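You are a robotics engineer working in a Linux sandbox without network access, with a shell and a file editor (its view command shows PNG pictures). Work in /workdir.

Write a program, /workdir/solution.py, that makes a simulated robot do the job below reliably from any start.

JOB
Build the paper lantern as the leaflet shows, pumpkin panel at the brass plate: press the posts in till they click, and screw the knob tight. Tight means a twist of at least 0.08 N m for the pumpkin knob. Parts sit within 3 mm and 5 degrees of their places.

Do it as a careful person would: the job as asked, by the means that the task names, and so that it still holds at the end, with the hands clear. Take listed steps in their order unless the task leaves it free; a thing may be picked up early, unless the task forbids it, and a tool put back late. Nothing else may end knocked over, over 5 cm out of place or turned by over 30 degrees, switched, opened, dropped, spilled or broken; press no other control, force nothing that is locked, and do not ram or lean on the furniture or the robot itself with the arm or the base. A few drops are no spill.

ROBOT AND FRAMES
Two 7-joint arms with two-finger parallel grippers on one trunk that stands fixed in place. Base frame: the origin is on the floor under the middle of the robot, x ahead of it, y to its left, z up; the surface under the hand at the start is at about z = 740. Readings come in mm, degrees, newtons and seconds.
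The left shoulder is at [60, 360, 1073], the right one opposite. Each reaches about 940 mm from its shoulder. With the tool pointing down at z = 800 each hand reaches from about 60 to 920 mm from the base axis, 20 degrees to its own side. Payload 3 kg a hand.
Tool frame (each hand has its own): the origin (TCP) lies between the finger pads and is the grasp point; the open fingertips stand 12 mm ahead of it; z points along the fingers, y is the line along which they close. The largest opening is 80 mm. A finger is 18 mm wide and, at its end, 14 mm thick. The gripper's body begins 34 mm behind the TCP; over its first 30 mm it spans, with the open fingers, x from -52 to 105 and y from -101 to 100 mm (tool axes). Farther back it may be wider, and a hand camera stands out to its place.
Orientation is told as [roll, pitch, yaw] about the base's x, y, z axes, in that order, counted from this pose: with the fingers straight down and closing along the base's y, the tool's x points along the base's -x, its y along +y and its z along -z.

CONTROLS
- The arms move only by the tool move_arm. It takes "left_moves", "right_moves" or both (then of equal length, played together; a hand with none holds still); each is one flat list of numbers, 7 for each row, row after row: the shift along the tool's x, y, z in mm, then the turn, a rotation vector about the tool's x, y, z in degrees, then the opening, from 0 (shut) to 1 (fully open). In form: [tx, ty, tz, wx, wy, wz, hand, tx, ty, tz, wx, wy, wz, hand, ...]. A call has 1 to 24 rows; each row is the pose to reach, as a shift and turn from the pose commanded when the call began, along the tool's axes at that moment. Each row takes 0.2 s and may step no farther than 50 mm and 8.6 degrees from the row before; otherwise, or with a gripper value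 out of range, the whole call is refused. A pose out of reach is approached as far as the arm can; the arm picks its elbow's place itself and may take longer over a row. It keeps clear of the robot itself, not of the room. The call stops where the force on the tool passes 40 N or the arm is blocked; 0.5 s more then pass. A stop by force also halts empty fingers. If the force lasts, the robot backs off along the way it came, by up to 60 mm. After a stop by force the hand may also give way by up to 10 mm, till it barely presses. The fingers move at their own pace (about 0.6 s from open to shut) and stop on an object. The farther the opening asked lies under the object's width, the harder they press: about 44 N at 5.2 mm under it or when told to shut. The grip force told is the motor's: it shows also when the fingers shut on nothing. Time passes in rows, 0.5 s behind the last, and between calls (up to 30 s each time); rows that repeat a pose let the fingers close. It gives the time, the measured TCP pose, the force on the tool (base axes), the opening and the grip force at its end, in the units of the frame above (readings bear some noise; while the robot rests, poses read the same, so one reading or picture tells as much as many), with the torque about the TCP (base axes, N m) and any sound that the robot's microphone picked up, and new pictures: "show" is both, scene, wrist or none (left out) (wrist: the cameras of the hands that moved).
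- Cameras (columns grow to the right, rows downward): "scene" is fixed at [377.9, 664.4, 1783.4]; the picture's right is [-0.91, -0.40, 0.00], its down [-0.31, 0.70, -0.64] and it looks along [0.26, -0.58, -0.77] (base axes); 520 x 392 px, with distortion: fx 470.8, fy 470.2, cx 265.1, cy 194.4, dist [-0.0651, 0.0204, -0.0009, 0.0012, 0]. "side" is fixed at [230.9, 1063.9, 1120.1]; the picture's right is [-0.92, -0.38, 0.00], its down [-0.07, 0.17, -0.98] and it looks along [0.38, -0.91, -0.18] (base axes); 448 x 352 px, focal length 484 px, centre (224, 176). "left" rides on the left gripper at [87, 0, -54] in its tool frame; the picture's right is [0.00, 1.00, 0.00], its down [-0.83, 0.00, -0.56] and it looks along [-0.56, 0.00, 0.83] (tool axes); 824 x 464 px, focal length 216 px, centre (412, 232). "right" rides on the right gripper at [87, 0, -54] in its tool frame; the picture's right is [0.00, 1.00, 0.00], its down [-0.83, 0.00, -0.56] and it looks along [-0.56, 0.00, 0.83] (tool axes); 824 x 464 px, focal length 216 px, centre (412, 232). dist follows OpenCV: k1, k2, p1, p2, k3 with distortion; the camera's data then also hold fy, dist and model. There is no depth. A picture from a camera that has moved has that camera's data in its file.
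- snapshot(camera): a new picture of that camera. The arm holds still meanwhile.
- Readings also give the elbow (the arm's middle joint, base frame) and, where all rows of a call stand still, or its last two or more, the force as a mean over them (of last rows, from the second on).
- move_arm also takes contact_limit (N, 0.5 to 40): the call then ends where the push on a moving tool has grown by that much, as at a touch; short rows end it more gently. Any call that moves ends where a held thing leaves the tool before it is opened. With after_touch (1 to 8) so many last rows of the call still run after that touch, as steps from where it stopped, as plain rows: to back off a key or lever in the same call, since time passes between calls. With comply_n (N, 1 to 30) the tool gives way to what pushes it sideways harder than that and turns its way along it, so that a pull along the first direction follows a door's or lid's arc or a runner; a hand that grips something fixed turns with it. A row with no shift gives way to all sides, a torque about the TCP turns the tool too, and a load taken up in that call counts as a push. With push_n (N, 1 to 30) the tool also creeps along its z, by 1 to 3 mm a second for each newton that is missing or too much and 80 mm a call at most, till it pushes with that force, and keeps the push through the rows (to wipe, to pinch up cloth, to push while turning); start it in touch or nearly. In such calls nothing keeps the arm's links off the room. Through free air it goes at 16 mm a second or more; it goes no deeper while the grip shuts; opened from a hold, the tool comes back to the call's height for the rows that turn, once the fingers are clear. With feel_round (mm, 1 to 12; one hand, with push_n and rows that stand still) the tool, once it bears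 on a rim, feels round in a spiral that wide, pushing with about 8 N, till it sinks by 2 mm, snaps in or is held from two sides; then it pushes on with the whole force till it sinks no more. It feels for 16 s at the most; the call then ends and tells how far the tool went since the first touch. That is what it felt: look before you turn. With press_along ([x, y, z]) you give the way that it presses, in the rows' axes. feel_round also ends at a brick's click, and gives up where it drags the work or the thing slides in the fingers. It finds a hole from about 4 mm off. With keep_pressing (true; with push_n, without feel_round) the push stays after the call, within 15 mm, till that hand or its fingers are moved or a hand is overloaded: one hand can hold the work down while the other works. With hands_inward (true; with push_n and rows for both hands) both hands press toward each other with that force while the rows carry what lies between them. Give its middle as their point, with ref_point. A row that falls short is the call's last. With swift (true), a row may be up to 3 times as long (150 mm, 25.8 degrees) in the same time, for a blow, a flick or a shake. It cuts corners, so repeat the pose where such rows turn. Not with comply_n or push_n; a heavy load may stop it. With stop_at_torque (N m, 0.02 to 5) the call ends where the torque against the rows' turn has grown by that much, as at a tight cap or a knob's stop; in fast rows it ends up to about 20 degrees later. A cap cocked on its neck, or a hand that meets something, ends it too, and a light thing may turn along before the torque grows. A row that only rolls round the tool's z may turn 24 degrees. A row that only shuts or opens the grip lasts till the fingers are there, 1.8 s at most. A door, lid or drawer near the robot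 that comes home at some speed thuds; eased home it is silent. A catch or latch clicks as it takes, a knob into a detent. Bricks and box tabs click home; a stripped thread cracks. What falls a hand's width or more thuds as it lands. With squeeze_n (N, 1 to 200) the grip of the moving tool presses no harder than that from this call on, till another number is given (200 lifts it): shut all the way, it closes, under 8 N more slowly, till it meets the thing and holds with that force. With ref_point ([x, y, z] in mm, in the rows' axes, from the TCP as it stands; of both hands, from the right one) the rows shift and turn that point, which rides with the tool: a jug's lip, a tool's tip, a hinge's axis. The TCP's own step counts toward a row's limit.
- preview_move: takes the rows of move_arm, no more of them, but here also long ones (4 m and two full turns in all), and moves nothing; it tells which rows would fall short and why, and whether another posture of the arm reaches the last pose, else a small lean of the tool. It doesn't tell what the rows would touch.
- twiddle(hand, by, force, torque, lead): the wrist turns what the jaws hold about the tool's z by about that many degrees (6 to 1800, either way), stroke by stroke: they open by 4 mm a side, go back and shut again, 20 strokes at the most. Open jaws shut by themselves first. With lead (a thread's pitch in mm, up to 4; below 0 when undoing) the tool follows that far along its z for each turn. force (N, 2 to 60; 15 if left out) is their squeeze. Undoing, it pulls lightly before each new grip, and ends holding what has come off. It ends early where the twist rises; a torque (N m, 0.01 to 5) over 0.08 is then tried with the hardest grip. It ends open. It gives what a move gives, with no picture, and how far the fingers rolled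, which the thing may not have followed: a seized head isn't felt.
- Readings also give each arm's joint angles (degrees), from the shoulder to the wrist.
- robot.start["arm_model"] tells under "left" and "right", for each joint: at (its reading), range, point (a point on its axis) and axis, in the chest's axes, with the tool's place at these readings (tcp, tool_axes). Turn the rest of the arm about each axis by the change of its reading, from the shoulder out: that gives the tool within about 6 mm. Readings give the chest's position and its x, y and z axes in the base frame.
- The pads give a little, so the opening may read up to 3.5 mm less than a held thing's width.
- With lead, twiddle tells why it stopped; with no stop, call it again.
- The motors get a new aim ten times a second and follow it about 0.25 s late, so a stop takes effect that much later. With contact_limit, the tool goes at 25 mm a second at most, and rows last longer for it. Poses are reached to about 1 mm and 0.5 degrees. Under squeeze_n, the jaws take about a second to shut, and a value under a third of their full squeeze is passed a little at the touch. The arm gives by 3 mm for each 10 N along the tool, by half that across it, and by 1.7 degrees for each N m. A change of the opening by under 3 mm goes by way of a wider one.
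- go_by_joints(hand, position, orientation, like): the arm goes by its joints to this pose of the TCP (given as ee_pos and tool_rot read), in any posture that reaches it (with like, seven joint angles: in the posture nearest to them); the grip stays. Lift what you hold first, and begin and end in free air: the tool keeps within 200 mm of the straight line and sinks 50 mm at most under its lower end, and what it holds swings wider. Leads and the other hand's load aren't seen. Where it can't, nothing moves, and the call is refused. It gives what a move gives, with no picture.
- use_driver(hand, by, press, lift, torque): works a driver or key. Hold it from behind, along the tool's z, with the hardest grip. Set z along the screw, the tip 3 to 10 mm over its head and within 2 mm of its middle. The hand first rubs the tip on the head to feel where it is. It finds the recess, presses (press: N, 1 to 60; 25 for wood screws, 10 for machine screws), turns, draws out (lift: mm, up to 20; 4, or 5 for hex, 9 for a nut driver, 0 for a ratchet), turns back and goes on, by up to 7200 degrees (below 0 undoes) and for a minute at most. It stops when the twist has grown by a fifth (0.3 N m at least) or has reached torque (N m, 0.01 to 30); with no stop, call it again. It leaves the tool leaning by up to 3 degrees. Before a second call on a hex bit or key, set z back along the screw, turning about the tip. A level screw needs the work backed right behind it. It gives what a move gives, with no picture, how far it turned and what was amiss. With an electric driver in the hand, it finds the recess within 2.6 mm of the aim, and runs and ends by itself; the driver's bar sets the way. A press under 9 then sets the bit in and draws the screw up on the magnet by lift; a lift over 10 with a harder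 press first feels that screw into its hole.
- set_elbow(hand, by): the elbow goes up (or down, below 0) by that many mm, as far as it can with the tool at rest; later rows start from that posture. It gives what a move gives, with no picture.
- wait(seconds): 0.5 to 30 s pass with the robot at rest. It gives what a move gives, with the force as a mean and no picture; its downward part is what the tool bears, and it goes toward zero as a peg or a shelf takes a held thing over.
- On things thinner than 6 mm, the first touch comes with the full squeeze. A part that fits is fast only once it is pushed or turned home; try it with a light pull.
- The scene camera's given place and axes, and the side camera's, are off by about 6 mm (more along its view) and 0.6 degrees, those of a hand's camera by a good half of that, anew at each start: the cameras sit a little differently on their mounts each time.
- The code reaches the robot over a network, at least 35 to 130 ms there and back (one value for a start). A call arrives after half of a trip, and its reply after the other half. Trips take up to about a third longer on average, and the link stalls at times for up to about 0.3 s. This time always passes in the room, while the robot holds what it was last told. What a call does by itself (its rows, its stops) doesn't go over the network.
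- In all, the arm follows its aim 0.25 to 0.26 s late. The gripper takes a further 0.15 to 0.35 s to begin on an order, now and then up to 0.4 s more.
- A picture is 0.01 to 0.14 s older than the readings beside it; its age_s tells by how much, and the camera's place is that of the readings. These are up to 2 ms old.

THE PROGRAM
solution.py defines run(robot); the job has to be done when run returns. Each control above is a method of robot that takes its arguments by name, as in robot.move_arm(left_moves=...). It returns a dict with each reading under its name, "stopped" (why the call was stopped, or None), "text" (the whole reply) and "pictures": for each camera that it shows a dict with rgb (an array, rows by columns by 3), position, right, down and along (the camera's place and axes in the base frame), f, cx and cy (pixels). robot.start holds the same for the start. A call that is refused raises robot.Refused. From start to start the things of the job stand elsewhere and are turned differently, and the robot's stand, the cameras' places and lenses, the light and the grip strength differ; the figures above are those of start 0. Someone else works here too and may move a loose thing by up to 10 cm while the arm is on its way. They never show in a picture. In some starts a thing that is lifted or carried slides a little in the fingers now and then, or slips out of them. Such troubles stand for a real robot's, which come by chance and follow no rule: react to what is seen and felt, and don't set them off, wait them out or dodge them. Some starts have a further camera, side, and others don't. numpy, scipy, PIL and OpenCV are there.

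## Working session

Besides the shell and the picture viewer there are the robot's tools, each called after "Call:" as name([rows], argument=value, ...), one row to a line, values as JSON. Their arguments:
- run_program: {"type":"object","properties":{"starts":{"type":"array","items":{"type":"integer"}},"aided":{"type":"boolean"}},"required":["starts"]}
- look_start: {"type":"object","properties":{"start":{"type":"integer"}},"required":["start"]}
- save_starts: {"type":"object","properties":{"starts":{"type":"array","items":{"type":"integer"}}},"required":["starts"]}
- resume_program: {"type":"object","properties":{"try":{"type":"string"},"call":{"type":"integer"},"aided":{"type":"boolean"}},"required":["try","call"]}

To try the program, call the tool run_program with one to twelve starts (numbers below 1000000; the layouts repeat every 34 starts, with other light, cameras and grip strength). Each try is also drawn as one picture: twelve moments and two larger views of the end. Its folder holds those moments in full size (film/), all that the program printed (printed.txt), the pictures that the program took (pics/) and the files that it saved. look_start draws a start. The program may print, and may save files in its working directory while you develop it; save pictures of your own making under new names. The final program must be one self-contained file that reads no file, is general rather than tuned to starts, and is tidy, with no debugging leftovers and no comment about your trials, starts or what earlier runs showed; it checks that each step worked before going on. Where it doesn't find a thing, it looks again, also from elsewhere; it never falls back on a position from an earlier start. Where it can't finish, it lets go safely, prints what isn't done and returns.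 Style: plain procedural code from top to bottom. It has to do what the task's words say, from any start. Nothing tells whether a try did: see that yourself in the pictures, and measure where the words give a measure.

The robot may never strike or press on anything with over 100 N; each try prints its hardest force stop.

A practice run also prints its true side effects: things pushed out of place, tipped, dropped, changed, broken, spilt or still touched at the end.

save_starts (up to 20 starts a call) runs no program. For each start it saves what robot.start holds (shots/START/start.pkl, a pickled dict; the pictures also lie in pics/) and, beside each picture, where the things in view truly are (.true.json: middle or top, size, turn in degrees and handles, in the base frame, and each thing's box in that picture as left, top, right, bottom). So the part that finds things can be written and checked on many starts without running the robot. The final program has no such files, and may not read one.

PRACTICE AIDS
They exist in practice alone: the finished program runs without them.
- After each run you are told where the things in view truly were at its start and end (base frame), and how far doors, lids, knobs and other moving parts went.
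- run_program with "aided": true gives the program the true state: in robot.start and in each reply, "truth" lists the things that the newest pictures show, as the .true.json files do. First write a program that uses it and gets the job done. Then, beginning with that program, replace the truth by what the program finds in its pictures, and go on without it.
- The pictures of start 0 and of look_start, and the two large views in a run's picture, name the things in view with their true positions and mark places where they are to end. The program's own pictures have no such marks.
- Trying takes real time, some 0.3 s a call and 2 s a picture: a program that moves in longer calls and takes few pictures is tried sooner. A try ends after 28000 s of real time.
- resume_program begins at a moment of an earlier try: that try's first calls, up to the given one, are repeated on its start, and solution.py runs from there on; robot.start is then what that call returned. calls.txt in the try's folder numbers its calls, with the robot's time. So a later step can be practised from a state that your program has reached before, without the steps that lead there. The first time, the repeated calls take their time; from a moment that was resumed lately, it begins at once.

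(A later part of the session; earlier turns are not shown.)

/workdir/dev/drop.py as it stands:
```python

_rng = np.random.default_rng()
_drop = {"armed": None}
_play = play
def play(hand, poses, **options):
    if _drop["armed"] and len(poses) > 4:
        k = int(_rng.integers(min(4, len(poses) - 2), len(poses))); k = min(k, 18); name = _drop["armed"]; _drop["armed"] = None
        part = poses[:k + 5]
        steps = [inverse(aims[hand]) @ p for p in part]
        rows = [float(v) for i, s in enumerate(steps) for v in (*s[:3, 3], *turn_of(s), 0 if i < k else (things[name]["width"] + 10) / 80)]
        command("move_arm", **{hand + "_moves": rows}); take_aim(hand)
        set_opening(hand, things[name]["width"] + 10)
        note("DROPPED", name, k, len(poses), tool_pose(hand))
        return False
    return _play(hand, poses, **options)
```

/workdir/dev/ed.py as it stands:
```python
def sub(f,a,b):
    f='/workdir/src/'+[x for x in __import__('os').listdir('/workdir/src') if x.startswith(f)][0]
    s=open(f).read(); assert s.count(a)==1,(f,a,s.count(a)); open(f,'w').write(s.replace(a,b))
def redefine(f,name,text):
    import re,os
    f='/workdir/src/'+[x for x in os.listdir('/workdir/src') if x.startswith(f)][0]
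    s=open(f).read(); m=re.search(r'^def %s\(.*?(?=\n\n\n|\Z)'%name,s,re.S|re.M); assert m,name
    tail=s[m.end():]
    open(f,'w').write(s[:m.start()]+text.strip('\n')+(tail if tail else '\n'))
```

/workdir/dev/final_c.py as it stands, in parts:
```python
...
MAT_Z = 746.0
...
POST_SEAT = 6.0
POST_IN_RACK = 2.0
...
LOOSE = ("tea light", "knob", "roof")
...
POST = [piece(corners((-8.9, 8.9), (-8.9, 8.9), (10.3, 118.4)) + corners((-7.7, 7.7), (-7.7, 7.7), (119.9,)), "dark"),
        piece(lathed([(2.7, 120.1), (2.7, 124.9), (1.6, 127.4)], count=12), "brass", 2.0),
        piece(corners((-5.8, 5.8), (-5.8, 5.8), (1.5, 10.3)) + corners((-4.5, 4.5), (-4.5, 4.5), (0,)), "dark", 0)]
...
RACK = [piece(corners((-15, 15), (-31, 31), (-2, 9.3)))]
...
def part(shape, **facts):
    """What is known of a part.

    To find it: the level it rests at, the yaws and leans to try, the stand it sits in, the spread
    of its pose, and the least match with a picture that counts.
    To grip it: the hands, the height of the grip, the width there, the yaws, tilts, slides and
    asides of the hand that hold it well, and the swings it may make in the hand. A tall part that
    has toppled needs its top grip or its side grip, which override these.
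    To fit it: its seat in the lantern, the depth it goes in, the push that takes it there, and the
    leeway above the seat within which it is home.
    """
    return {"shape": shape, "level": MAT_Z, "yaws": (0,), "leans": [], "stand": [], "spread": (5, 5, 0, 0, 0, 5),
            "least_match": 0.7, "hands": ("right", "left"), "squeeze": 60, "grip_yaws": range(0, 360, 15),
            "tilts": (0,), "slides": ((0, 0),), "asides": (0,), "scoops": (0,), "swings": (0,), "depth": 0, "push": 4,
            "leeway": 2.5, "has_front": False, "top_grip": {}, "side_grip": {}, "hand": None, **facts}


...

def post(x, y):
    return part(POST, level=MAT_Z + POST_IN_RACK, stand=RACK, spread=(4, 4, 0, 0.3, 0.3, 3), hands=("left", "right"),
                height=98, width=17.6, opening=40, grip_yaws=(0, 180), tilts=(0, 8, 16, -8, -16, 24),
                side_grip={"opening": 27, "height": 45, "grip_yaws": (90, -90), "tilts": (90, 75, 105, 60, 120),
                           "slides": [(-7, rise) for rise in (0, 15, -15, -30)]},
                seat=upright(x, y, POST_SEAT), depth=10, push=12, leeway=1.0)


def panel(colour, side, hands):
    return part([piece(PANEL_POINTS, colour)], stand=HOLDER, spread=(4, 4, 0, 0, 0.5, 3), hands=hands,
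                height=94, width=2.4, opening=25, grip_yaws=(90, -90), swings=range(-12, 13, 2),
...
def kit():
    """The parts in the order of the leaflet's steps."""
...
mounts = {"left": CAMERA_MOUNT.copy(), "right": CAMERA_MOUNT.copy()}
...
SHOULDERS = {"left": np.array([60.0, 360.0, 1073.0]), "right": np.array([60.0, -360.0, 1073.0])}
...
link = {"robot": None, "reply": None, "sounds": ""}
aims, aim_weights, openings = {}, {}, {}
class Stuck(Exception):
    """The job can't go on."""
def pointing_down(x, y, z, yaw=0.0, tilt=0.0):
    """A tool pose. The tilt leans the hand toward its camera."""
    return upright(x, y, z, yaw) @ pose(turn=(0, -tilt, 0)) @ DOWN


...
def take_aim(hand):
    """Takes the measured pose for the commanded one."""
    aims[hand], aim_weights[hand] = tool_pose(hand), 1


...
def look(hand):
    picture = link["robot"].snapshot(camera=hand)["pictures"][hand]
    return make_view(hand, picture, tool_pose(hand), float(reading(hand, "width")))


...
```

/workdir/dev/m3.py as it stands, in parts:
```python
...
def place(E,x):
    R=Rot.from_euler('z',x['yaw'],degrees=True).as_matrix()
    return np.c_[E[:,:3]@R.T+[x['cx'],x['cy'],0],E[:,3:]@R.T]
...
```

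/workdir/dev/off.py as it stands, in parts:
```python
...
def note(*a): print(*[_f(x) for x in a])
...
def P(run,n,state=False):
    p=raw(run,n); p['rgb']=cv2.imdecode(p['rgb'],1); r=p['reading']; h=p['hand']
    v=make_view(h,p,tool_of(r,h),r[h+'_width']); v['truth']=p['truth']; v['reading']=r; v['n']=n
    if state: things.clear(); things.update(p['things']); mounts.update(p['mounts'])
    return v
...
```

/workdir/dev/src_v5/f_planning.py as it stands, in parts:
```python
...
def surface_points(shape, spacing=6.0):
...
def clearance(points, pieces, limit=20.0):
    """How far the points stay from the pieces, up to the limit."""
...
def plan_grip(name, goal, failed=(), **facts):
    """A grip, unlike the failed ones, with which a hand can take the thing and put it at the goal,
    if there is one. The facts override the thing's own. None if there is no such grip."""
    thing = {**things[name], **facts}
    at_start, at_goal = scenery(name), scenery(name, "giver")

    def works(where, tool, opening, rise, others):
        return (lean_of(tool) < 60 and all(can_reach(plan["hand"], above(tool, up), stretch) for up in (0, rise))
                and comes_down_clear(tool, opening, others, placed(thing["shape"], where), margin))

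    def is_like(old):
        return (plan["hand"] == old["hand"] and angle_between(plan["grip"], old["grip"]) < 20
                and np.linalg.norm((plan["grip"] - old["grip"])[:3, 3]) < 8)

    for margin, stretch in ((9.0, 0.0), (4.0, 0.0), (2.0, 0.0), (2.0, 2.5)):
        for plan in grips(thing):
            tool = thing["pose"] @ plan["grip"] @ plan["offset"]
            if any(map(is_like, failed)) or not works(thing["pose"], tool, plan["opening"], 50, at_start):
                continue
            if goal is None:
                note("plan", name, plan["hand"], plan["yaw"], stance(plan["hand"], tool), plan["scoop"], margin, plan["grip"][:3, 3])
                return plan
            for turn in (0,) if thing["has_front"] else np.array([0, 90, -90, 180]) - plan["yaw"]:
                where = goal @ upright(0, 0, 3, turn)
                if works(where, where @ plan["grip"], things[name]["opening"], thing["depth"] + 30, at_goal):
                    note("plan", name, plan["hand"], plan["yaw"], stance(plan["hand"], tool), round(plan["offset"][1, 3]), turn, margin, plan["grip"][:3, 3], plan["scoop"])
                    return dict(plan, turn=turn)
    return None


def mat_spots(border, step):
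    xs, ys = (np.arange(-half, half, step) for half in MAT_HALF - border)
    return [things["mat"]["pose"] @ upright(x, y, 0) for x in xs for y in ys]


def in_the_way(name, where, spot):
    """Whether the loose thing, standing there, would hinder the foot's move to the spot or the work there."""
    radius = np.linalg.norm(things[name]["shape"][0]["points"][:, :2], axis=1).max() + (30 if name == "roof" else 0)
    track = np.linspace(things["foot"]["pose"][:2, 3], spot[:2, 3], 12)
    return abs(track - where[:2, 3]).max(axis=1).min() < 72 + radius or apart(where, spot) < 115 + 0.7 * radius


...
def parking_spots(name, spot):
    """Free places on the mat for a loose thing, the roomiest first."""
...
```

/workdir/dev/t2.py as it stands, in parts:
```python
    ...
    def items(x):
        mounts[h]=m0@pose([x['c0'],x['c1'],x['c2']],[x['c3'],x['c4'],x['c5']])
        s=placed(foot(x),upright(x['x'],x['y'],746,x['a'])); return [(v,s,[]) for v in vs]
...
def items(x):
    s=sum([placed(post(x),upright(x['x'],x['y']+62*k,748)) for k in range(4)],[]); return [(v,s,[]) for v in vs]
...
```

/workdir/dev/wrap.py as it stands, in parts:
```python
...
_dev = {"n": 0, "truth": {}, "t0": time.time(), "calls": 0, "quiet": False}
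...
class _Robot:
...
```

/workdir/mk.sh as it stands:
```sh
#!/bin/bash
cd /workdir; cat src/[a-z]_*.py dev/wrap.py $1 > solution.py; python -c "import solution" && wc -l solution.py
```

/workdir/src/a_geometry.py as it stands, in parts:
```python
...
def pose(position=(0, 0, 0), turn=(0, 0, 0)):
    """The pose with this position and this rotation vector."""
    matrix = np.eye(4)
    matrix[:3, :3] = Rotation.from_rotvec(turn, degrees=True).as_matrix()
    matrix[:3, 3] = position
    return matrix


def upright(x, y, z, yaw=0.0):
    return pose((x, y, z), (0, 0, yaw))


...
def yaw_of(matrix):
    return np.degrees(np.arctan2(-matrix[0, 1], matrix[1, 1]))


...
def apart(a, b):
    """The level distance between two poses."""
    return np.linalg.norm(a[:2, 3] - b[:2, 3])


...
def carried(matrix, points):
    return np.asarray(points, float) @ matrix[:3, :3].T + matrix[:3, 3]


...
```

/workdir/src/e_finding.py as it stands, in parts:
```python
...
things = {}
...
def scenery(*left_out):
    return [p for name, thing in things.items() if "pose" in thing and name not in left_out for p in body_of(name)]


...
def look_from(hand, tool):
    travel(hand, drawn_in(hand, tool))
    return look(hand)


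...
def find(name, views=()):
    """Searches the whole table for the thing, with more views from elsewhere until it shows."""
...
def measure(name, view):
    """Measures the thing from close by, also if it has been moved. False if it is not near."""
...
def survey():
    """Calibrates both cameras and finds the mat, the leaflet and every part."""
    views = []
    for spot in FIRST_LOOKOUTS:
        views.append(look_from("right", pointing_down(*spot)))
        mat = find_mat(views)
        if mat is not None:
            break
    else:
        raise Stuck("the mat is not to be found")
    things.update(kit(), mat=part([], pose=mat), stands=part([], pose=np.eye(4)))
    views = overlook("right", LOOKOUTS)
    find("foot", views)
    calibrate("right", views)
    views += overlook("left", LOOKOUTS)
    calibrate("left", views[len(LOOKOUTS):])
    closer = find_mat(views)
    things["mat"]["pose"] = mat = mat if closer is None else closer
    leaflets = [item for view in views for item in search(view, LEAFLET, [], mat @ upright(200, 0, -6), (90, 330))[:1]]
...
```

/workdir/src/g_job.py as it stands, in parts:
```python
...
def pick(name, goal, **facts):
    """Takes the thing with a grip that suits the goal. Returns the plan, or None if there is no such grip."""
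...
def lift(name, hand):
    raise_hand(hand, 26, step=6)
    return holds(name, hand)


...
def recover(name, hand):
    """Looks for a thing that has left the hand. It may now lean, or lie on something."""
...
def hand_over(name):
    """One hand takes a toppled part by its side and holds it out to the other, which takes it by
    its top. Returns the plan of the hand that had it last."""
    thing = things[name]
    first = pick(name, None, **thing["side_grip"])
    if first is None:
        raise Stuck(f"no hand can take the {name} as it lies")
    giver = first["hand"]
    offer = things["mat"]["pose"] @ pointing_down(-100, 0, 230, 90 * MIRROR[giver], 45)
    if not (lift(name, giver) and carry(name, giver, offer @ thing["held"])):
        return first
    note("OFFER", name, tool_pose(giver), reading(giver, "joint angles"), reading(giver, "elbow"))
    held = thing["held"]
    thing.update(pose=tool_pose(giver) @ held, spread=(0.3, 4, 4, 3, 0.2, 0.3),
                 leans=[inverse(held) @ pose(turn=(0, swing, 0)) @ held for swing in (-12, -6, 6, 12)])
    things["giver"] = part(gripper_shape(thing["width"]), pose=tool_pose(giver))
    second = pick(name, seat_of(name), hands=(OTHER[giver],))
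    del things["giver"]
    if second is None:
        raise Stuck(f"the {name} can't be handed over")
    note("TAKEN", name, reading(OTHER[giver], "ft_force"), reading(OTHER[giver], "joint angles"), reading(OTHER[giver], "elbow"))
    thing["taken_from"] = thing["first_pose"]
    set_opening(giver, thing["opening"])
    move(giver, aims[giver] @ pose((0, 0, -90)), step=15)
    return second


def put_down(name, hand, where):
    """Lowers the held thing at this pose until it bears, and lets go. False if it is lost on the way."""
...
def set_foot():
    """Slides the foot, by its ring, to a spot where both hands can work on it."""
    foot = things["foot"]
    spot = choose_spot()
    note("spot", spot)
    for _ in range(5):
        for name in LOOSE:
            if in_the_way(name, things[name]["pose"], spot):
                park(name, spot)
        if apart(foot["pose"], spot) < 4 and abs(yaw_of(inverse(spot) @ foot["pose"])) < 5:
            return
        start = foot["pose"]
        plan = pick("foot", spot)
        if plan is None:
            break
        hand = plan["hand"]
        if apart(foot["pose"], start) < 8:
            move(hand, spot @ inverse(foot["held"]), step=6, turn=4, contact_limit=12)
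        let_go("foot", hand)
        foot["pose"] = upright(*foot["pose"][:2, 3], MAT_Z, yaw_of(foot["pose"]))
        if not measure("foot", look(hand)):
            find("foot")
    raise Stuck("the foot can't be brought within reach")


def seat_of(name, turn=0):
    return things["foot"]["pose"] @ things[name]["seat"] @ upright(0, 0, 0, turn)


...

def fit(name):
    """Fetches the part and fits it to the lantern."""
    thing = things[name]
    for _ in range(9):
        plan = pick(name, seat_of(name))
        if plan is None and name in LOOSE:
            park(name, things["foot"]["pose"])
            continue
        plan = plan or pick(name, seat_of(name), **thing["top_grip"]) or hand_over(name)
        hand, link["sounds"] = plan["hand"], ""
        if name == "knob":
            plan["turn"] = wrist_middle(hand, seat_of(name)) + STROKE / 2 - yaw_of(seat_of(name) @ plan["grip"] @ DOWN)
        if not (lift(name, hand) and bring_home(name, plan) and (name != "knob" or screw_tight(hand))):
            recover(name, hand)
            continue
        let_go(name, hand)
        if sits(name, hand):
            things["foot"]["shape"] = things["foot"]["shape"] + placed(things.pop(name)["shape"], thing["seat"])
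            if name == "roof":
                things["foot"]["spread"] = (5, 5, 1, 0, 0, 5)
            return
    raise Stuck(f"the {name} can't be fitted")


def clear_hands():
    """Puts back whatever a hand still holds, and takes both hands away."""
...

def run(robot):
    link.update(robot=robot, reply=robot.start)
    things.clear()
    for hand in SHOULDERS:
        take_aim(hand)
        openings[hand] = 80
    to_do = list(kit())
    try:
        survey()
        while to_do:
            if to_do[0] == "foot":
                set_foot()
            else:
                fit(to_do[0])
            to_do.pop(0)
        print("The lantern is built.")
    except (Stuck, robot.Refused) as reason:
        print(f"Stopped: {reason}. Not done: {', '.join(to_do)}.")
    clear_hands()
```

```bash
cd /workdir; python - <<'E'
import sys; sys.path.insert(0,'dev')
from ed import *
sub('b','''    has toppled needs its top grip or its side grip, which override these.
''','''    has toppled needs its top grip or its side grip, which override these, as does the park grip
    with which a part is only moved to another place.
''')
sub('b','''"top_grip": {}, "side_grip": {}, "hand": None, **facts}''','''"top_grip": {}, "side_grip": {}, "hand": None,
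            "park_grip": {"tilts": (0, 4, -4, 8, -8, 12, -12, 20, -20, 30, -30)}, **facts}''')
redefine('b','post','''
def post(x, y):
    side_grip = {"opening": 27, "height": 45, "grip_yaws": (90, -90), "tilts": (90, 75, 105, 60, 120),
                 "slides": [(-7, rise) for rise in (0, 15, -15, -30)]}
    park_grip = dict(side_grip, height=60, tilts=(90, -90, 75, -75, 105, -105, 60, -60, 120, -120),
                     slides=[(out, rise) for out in (-7, 7) for rise in (0, 15, -15, 30, -30, 40, -45, 50)])
    return part(POST, level=MAT_Z + POST_IN_RACK, stand=RACK, spread=(4, 4, 0, 0.3, 0.3, 3), hands=("left", "right"),
                height=98, width=17.6, opening=40, grip_yaws=(0, 180), tilts=(0, 8, 16, -8, -16, 24),
                side_grip=side_grip, park_grip=park_grip, seat=upright(x, y, POST_SEAT), depth=10, push=12, leeway=1.0)
''')
s=open('src/f_planning.py').read()
s=s.rstrip('\n')+'''


def lying_spots(name):
    """Free places on the mat where a toppled post can be taken by its side, the roomiest first."""
    thing, others, points = things[name], scenery(name), surface_points(POST, 15.0)
    if plan_grip(name, None, **thing["park_grip"]) is None:
        return
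    lying = pose((0, 64, 8.9), (90, 0, 0))
    spots = [spot @ upright(0, 0, 0, yaw) @ lying for spot in mat_spots(50, 30.0) for yaw in range(0, 360, 45)]
    rooms = [(clearance(carried(where, points), others, 40), where) for where in spots]
    for room, where in sorted(rooms, key=lambda item: apart(item[1], thing["pose"]) / 20 - item[0]):
        if room > 15 and plan_grip(name, None, pose=where, **thing["side_grip"]):
            yield where
'''
open('src/f_planning.py','w').write(s)
redefine('g','park','''
def park(name, goals):
    """Moves the thing to the first of these poses that a hand can take it to. False if there is none."""
    for goal in goals:
        plan = pick(name, goal, **things[name]["park_grip"])
        if plan is not None:
            hand = plan["hand"]
            note("PARK", name, hand, things[name]["pose"], goal)
            if not (lift(name, hand) and put_down(name, hand, goal @ upright(0, 0, 0, plan["turn"]))):
                recover(name, hand)
            elif not measure(name, look(hand)):
                find(name)
            return True
    return False
''')
sub('g','''            if in_the_way(name, things[name]["pose"], spot):
                park(name, spot)
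''','''            if in_the_way(name, things[name]["pose"], spot) and not park(name, parking_spots(name, spot)):
                raise Stuck(f"the {name} can't be moved aside")
''')
sub('g','''    its top. Returns the plan of the hand that had it last."""''','''    its top. Returns the plan of the hand that had it last, or None if its side can't be got at."""''')
sub('g','''        raise Stuck(f"no hand can take the {name} as it lies")
    giver''','''        return None
    giver''')
sub('g','''def fit(name):
''','''def unfitted():
    return [name for name in kit() if name in things and name != "foot"]


def make_room(name):
    """Moves a part that no grip suits to a better place. If a post can't be moved either, the next
    post, which may be what is in the way, is fitted in its stead."""
    if name in LOOSE and park(name, parking_spots(name, things["foot"]["pose"])):
        return
    if name.startswith("post") and park(name, lying_spots(name)):
        return
    later = [other for other in unfitted() if other.startswith("post") and other > name]
    if not later:
        raise Stuck(f"no hand can take the {name} as it lies")
    note("DEFER", name, later[0])
    things[name]["seat"], things[later[0]]["seat"] = things[later[0]]["seat"], things[name]["seat"]
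    fit(later[0])


def fit(name):
''')
sub('g','''        if plan is None and name in LOOSE:
            park(name, things["foot"]["pose"])
            continue
        plan = plan or pick(name, seat_of(name), **thing["top_grip"]) or hand_over(name)
''','''        if plan is None and name not in LOOSE:
            plan = pick(name, seat_of(name), **thing["top_grip"]) or hand_over(name)
        if plan is None:
            make_room(name)
            continue
''')
redefine('g','run','''
def run(robot):
    link.update(robot=robot, reply=robot.start)
    things.clear()
    things.update(kit())
    for hand in SHOULDERS:
        take_aim(hand)
        openings[hand] = 80
    try:
        survey()
        set_foot()
        while unfitted():
            fit(unfitted()[0])
        print("The lantern is built.")
    except (Stuck, robot.Refused) as reason:
        print(f"Stopped: {reason}. Not done: {', '.join(unfitted())}.")
    clear_hands()
''')
sub('e','things.update(kit(), mat=part','things.update(mat=part')
E
cat > dev/t31.py <<'E'
from off import *
import off, time, multiprocessing as mp
off.note=lambda *a:None
def load(run,n):
    p=pickle.load(open(f'/workdir/runs/{run}/p{n}.pkl','rb')); things.clear(); things.update(p['things']); mounts.update(p['mounts'])
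    for k,t in kit().items():
        if k in things: things[k].update(park_grip=t['park_grip'],side_grip=t['side_grip'])
def trial(a):
    n,name,seed=a
    load('034_start5059',n); rng=np.random.default_rng(seed); t=things[name]; t['hand']=None
    src,dst=t['first_pose'][:2,3],seat_of(name)[:2,3]
    pts=surface_points(POST,4)
    while True:
        xy=src+(dst-src)*rng.uniform(0,1)**2+rng.normal(0,20,2); yaw=rng.uniform(0,360)
        W=upright(*xy,MAT_Z+8.9,yaw)@pose(turn=(90,0,0))@upright(0,0,rng.uniform(0,25),0)
        if clearance(carried(W,pts),scenery(name))>0.3: break
    t['pose']=W
    if plan_grip(name,None,**t['side_grip']): return None
    t0=time.time(); k=0
    for g in lying_spots(name):
        k+=1; p=plan_grip(name,g,**t['park_grip'])
        if p: return f"{carried(W,[(0,0,60)])[0][:2].round()} {yaw:.0f} -> {carried(g,[(0,0,64)])[0][:2].round()} {yaw_of(g@pose(turn=(-90,0,0))):.0f} {p['hand']} turn {p['turn']} k{k} {time.time()-t0:.0f}s"
    return f"{carried(W,[(0,0,60)])[0][:2].round()} {yaw:.0f} none k{k} {time.time()-t0:.0f}s"
if __name__=='__main__':
    for n,name in eval(sys.argv[1]):
        with mp.Pool(2) as P: R=P.map(trial,[(n,name,s) for s in range(40)])
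        print(name); print('\n'.join(r for r in R if r))
E
timeout 570 python dev/t31.py "[(20,'post 1'),(32,'post 3')]" | grep -v "^plan"
```

```text
post 1
[648. 120.] 241 -> [ 662. -145.] -45 left turn 0 k1 4s
[609. 210.] 210 -> [ 662. -145.] -45 left turn 0 k6 11s
[763. 126.] 126 -> [ 662. -145.] -45 right turn 0 k1 3s
[746. 237.] 153 none k0 1s
[621. 221.] 220 -> [ 662. -145.] -45 left turn 0 k8 14s
[773.  98.] 80 -> [ 662. -145.] -45 left turn 0 k1 5s
[730. 178.] 168 none k0 1s
[735. 227.] 165 none k0 1s
[608. 206.] 225 -> [ 662. -145.] -0 right turn 0 k3 8s
[754. 239.] 133 none k0 1s
[610. 212.] 217 -> [ 662. -145.] -45 left turn 0 k6 13s
[749. 203.] 141 none k0 1s
[782.  98.] 86 -> [ 662. -145.] -45 left turn 0 k1 4s
[607. 242.] 234 -> [ 662. -145.] 45 left turn 0 k7 11s
[652. 125.] 0 -> [ 662. -145.] -0 right turn 0 k5 9s
[782. 101.] 89 -> [ 662. -145.] -45 left turn 0 k1 4s
[656. 166.] 188 none k0 0s
post 3
[609. 333.] 210 -> [ 662. -145.] 45 left turn 0 k5 8s
[647.  44.] 351 none k0 0s
[601. 233.] 224 -> [784. 304.] -0 left turn 0 k1 4s
[745. 359.] 153 -> [ 662. -145.] -45 left turn 0 k5 8s
[729. 230.] 10 -> [ 662. -145.] -45 left turn 0 k5 6s
[618.  26.] 334 -> [ 662. -145.] 45 left turn 0 k1 1s
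[733. 165.] 22 -> [ 662. -145.] -45 left turn 0 k5 6s
[606. 247.] 235 -> [784. 304.] -0 left turn 0 k1 4s
[619. 273.] 225 -> [784. 334.] -0 left turn 0 k3 6s
[608. 334.] 217 -> [ 662. -145.] 45 left turn 0 k5 8s
[648. 167.] 189 -> [ 722. -145.] 45 right turn 0 k1 2s
[607. 366.] 234 -> [ 722. -145.] 45 left turn 0 k5 9s
[640. 269.] 188 -> [784. 334.] -0 left turn 0 k3 6s
```

```bash
cd /workdir; tail -3 runs/033_start5059/calls.txt; cat > dev/e17.py <<'E'


def run(robot):
    robot = _Robot(robot)
    link.update(robot=robot, reply=robot.start)
    for hand in SHOULDERS: take_aim(hand); openings[hand] = 80
    p = pickle.load(open("/workdir/runs/034_start5059/p19.pkl", "rb"))
    things.clear(); things.update(p["things"]); mounts.update(p["mounts"])
    for k, t in kit().items(): things[k].update(park_grip=t["park_grip"], side_grip=t["side_grip"])
    try:
        if not measure("foot", look_from("right", things["foot"]["pose"] @ pointing_down(-10, 0, 230))): find("foot")
        recover("post 1", "left")
        fit("post 1")
        print("done")
    except Stuck as e: print("stuck", e)
    except Exception: traceback.print_exc(file=sys.stdout)
    clear_hands()
    print("; ".join(_dev.get("events", []))[:600])
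E
python - <<'E'
import pickle,base64,zlib
p=pickle.load(open('/workdir/runs/034_start5059/p19.pkl','rb'))
b=base64.b85encode(zlib.compress(pickle.dumps({'things':p['things'],'mounts':p['mounts']}))).decode()
s=open('/workdir/dev/e17.py').read().replace('pickle.load(open("/workdir/runs/034_start5059/p19.pkl", "rb"))','pickle.loads(__import__("zlib").decompress(__import__("base64").b85decode(_STATE)))')
open('/workdir/dev/e17.py','w').write('\n_STATE = %r\n'%b+s); print(len(b))
E
./mk.sh dev/e17.py
```

```text
144 242.8 s move_arm
145 243.6 s move_arm
146 244.9 s go_by_joints
12840
1517 solution.py
```

Call:
resume_program(try="033_start5059", call=146, aided=true)

```text
start 5059: the program ran to its end; ended at 449 s after 127 calls; force stops 0; side effects: none; picture: runs/035_start5059/film.png
truly, at the start (base frame, mm): battery tea light middle [591.0, 54.0, 761.0], turned 13.0 degrees; pumpkin lantern panel middle [845.0, 165.0, 800.0], turned -90.0 degrees; bat lantern panel middle [845.0, -305.0, 800.0], turned -90.0 degrees; leaf lantern panel middle [845.0, 295.0, 800.0], turned -90.0 degrees; acorn lantern panel middle [845.0, -175.0, 800.0], turned -90.0 degrees; lantern roof middle [724.0, -365.0, 771.0], turned 124.0 degrees; corner post middle [690.0, 335.0, 812.0], turned -90.0 degrees; corner post middle [690.0, 273.0, 812.0], turned -90.0 degrees; corner post middle [690.0, 211.0, 812.0], turned -90.0 degrees; corner post middle [690.0, 149.0, 812.0], turned -90.0 degrees; pumpkin knob middle [722.0, -242.0, 760.0], turned 2.0 degrees; lantern project board middle [760.0, -5.0, 754.0], turned -90.0 degrees
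truly, at the end (base frame, mm): battery tea light middle [591.0, 54.0, 761.0], turned 13.0 degrees; pumpkin lantern panel middle [845.0, 165.0, 800.0], turned -90.0 degrees; bat lantern panel middle [845.0, -305.0, 800.0], turned -90.0 degrees; leaf lantern panel middle [845.0, 295.0, 800.0], turned -90.0 degrees; acorn lantern panel middle [845.0, -175.0, 800.0], turned -90.0 degrees; lantern roof middle [724.0, -365.0, 771.0], turned 124.0 degrees; corner post middle [690.0, 335.0, 812.0], turned -90.0 degrees; corner post middle [690.0, 273.0, 812.0], turned -90.0 degrees; corner post middle [690.0, 211.0, 812.0], turned -90.0 degrees; corner post middle [771.0, -28.0, 816.0], turned 0.0 degrees; pumpkin knob middle [722.0, -242.0, 760.0], turned 2.0 degrees
The post 1 has slipped out of the fingers.
done
c3 p0 LOST post 1; c75 p21 PARK post 1; c97 p26 OFFER post 1; c105 p29 TAKEN post 1
```

```bash
cd /workdir; python dev/final.py; grep -vE "TRUE|candidate" runs/035_start5059/log.txt | cut -c1-190 | tail -32; grep "TRUE.*post" runs/035_start5059/log.txt | tail -12
```

```text
/workdir/solution.py 1415 lines
346s c66 p18 plan post 1 left 90 [ 624.62  129.96  763.21  -14.32  -26.26 -206.06] 0 -180 9.00 [-0. -7. 90.] 0
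357s c69 p19 measure post 1 <705.2 89.8 755.9|-78.2 -52.1 46.5> 0.92 0.81
363s c72 p20 measure post 1 <705.1 90.5 756.1|-80.2 -49.8 49.3> 0.96 0.98
365s c74 p21 measure post 1 <704.4 89.8 757.5|-80.9 -49.8 49.4> 0.85 0.91
368s c75 p21 closed post 1 17.6 <-0.3 0.1 -0.6|-0.2 0.4 -0.2>
368s c75 p21 PARK post 1 left <704.4 89.8 757.5|-80.9 -49.8 49.4> <707.1 -100.0 754.9|84.9 -35.4 -35.4>
374s c79 p22 held post 1 <-0.1 -0.1 0.2|0.0 -0.0 -0.1> 0.99
382s c84 p23 measure post 1 <707.6 -100.2 755.7|-41.9 -100.9 100.7> 0.87 0.65
382s c84 p23 plan post 1 left 90 [ 675.66 -131.99  762.64    0.09   -0.09 -135.12] 0 9.00 [-0. -7. 45.]
385s c87 p24 measure post 1 <707.6 -100.2 754.9|-42.5 -100.8 101.0> 0.79 0.46
391s c90 p25 measure post 1 <707.6 -100.3 755.3|-42.6 -100.6 101.2> 0.97 0.54
393s c92 p26 measure post 1 <707.7 -100.3 754.9|-42.3 -100.5 101.2> 0.90 0.50
395s c93 p26 closed post 1 17.3 <-0.5 -0.3 0.9|0.3 0.1 0.1>
      >> left hand out of reach, approached as far as the arm can: row 1
402s c96 p26 elbow left 16.98 [ 271.5  301.1 1314.1]
402s c97 p26 OFFER post 1 <662.2 -3.9 975.9|101.1 100.7 -42.0> [   8.8   28.3   18.3  102.3   51.1   42.9 -102.9] [ 269.8  301.4 1314. ]
402s c97 p26 plan post 1 right 180 [ 662.1   -47.32 1008.08   45.05   -0.08   -0.3 ] 0 -180 4.00 [ 0.  0. 98.] 0
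407s c100 p27 measure post 1 <662.2 21.9 939.3|0.1 -69.3 165.8> 0.95 0.98
409s c102 p28 measure post 1 <662.2 21.9 939.3|0.1 -69.4 165.8> 0.96 0.98
411s c104 p29 measure post 1 <662.1 21.8 939.2|0.0 -69.3 165.7> 0.96 0.99
413s c105 p29 closed post 1 17.6 <-0.8 -0.8 -0.1|0.1 -0.2 0.3>
413s c105 p29 TAKEN post 1 [-0.1  0.  -0.1] [ 13.4  21.5   7.  105.7  55.5  50.7 -16.4] [ 247.9 -303.  1337.2]
425s c111 p29 reset left 6.05 <429.9 340.3 1059.7|0.2 -179.9 0.0> [1.10 -30.90 1.90 150.70 1.10 60.30 2.30]
428s c114 p30 held post 1 <0.2 0.0 0.2|0.1 0.1 -0.0> 0.99
428s c114 p30 measure foot <723.6 19.1 746.0|0.0 0.0 -0.3> 0.83 0.75
429s c116 p31 held post 1 <0.1 0.0 -0.0|0.0 -0.0 -0.0> 0.99
429s c116 p31 measure foot <723.9 19.0 746.0|0.0 0.0 -0.3> 0.84 0.76
      >> heard: snap
436s c119 p31 lowered post 1 0.02 <-0.0 0.2 -0.0|-0.0 0.0 -0.2> [-3.1 -3.5 12.3] [-0.08  0.2   0.03] heard: snap
442s c124 p32 measure foot <723.7 18.9 746.0|0.0 0.0 -0.2> 0.93 0.72
442s c124 p32 sits post 1 <0.2 -0.2 -0.1|-0.1 0.0 -0.1> 0.96
449s c127 p32 reset right 4.37 <430.1 -339.9 1060.2|0.3 180.0 0.2> [1.40 -30.90 1.60 150.70 1.00 60.20 2.50]
      TRUE p0 corner post (690.0, 335.0, 812.0) -90.0 0
      TRUE p0 corner post (690.0, 273.0, 812.0) -90.0 0
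      TRUE p0 corner post (690.0, 211.0, 812.0) -90.0 0
      TRUE p0 corner post (648.0, 118.0, 755.0) -116.0 90
      TRUE p22 corner post (662.0, -143.0, 777.0) -45.0 89
      TRUE p23 corner post (663.0, -145.0, 755.0) -45.0 90
      TRUE p27 corner post (662.0, -24.0, 984.0) -1.0 45
      TRUE p30 corner post (768.0, -28.0, 867.0) -1.0 0
      TRUE p31 corner post (768.0, -30.0, 836.0) 0.0 0
      TRUE p32 corner post (771.0, -28.0, 816.0) 0.0 0
```

View /workdir/runs/035_start5059/film.png

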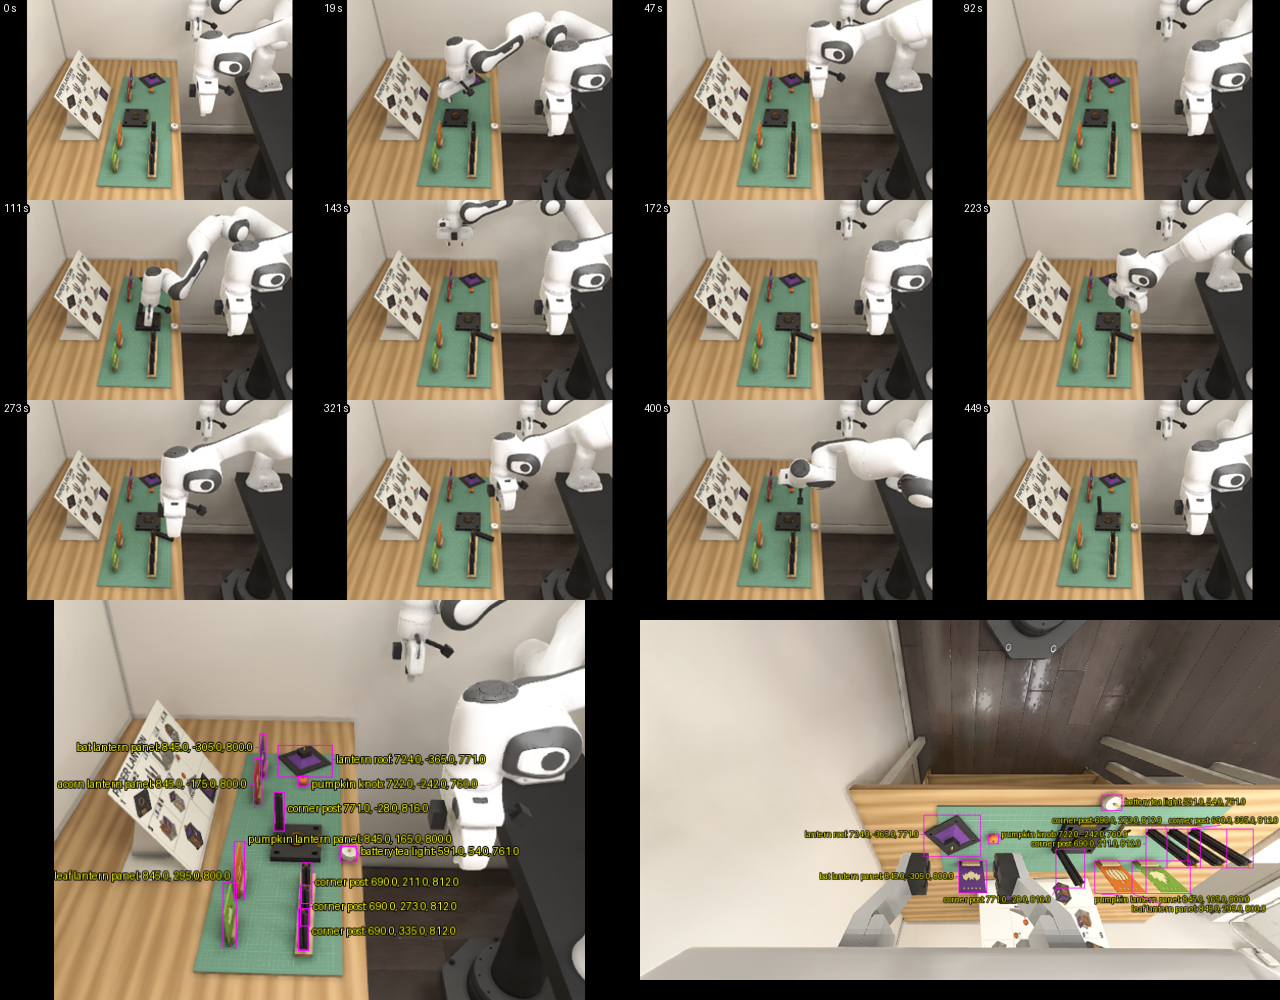

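```bash
cd /workdir; cp -r src dev/src_v6; cat dev/drop.py > dev/e18.py; cat >> dev/e18.py <<'E'

_dropped = set()
_lift0 = lift
def lift(name, hand):
    ok = _lift0(name, hand)
    if ok and name.startswith("post") and name not in _dropped:
        _dropped.add(name)
        if _rng.random() < 0.75 and len(_dropped) <= 3: _drop["armed"] = name
    return ok
_unfitted = unfitted
def unfitted():
    return [n for n in _unfitted() if n.startswith("post")]
E
./mk.sh dev/e18.py
```

```text
1524 solution.py
```

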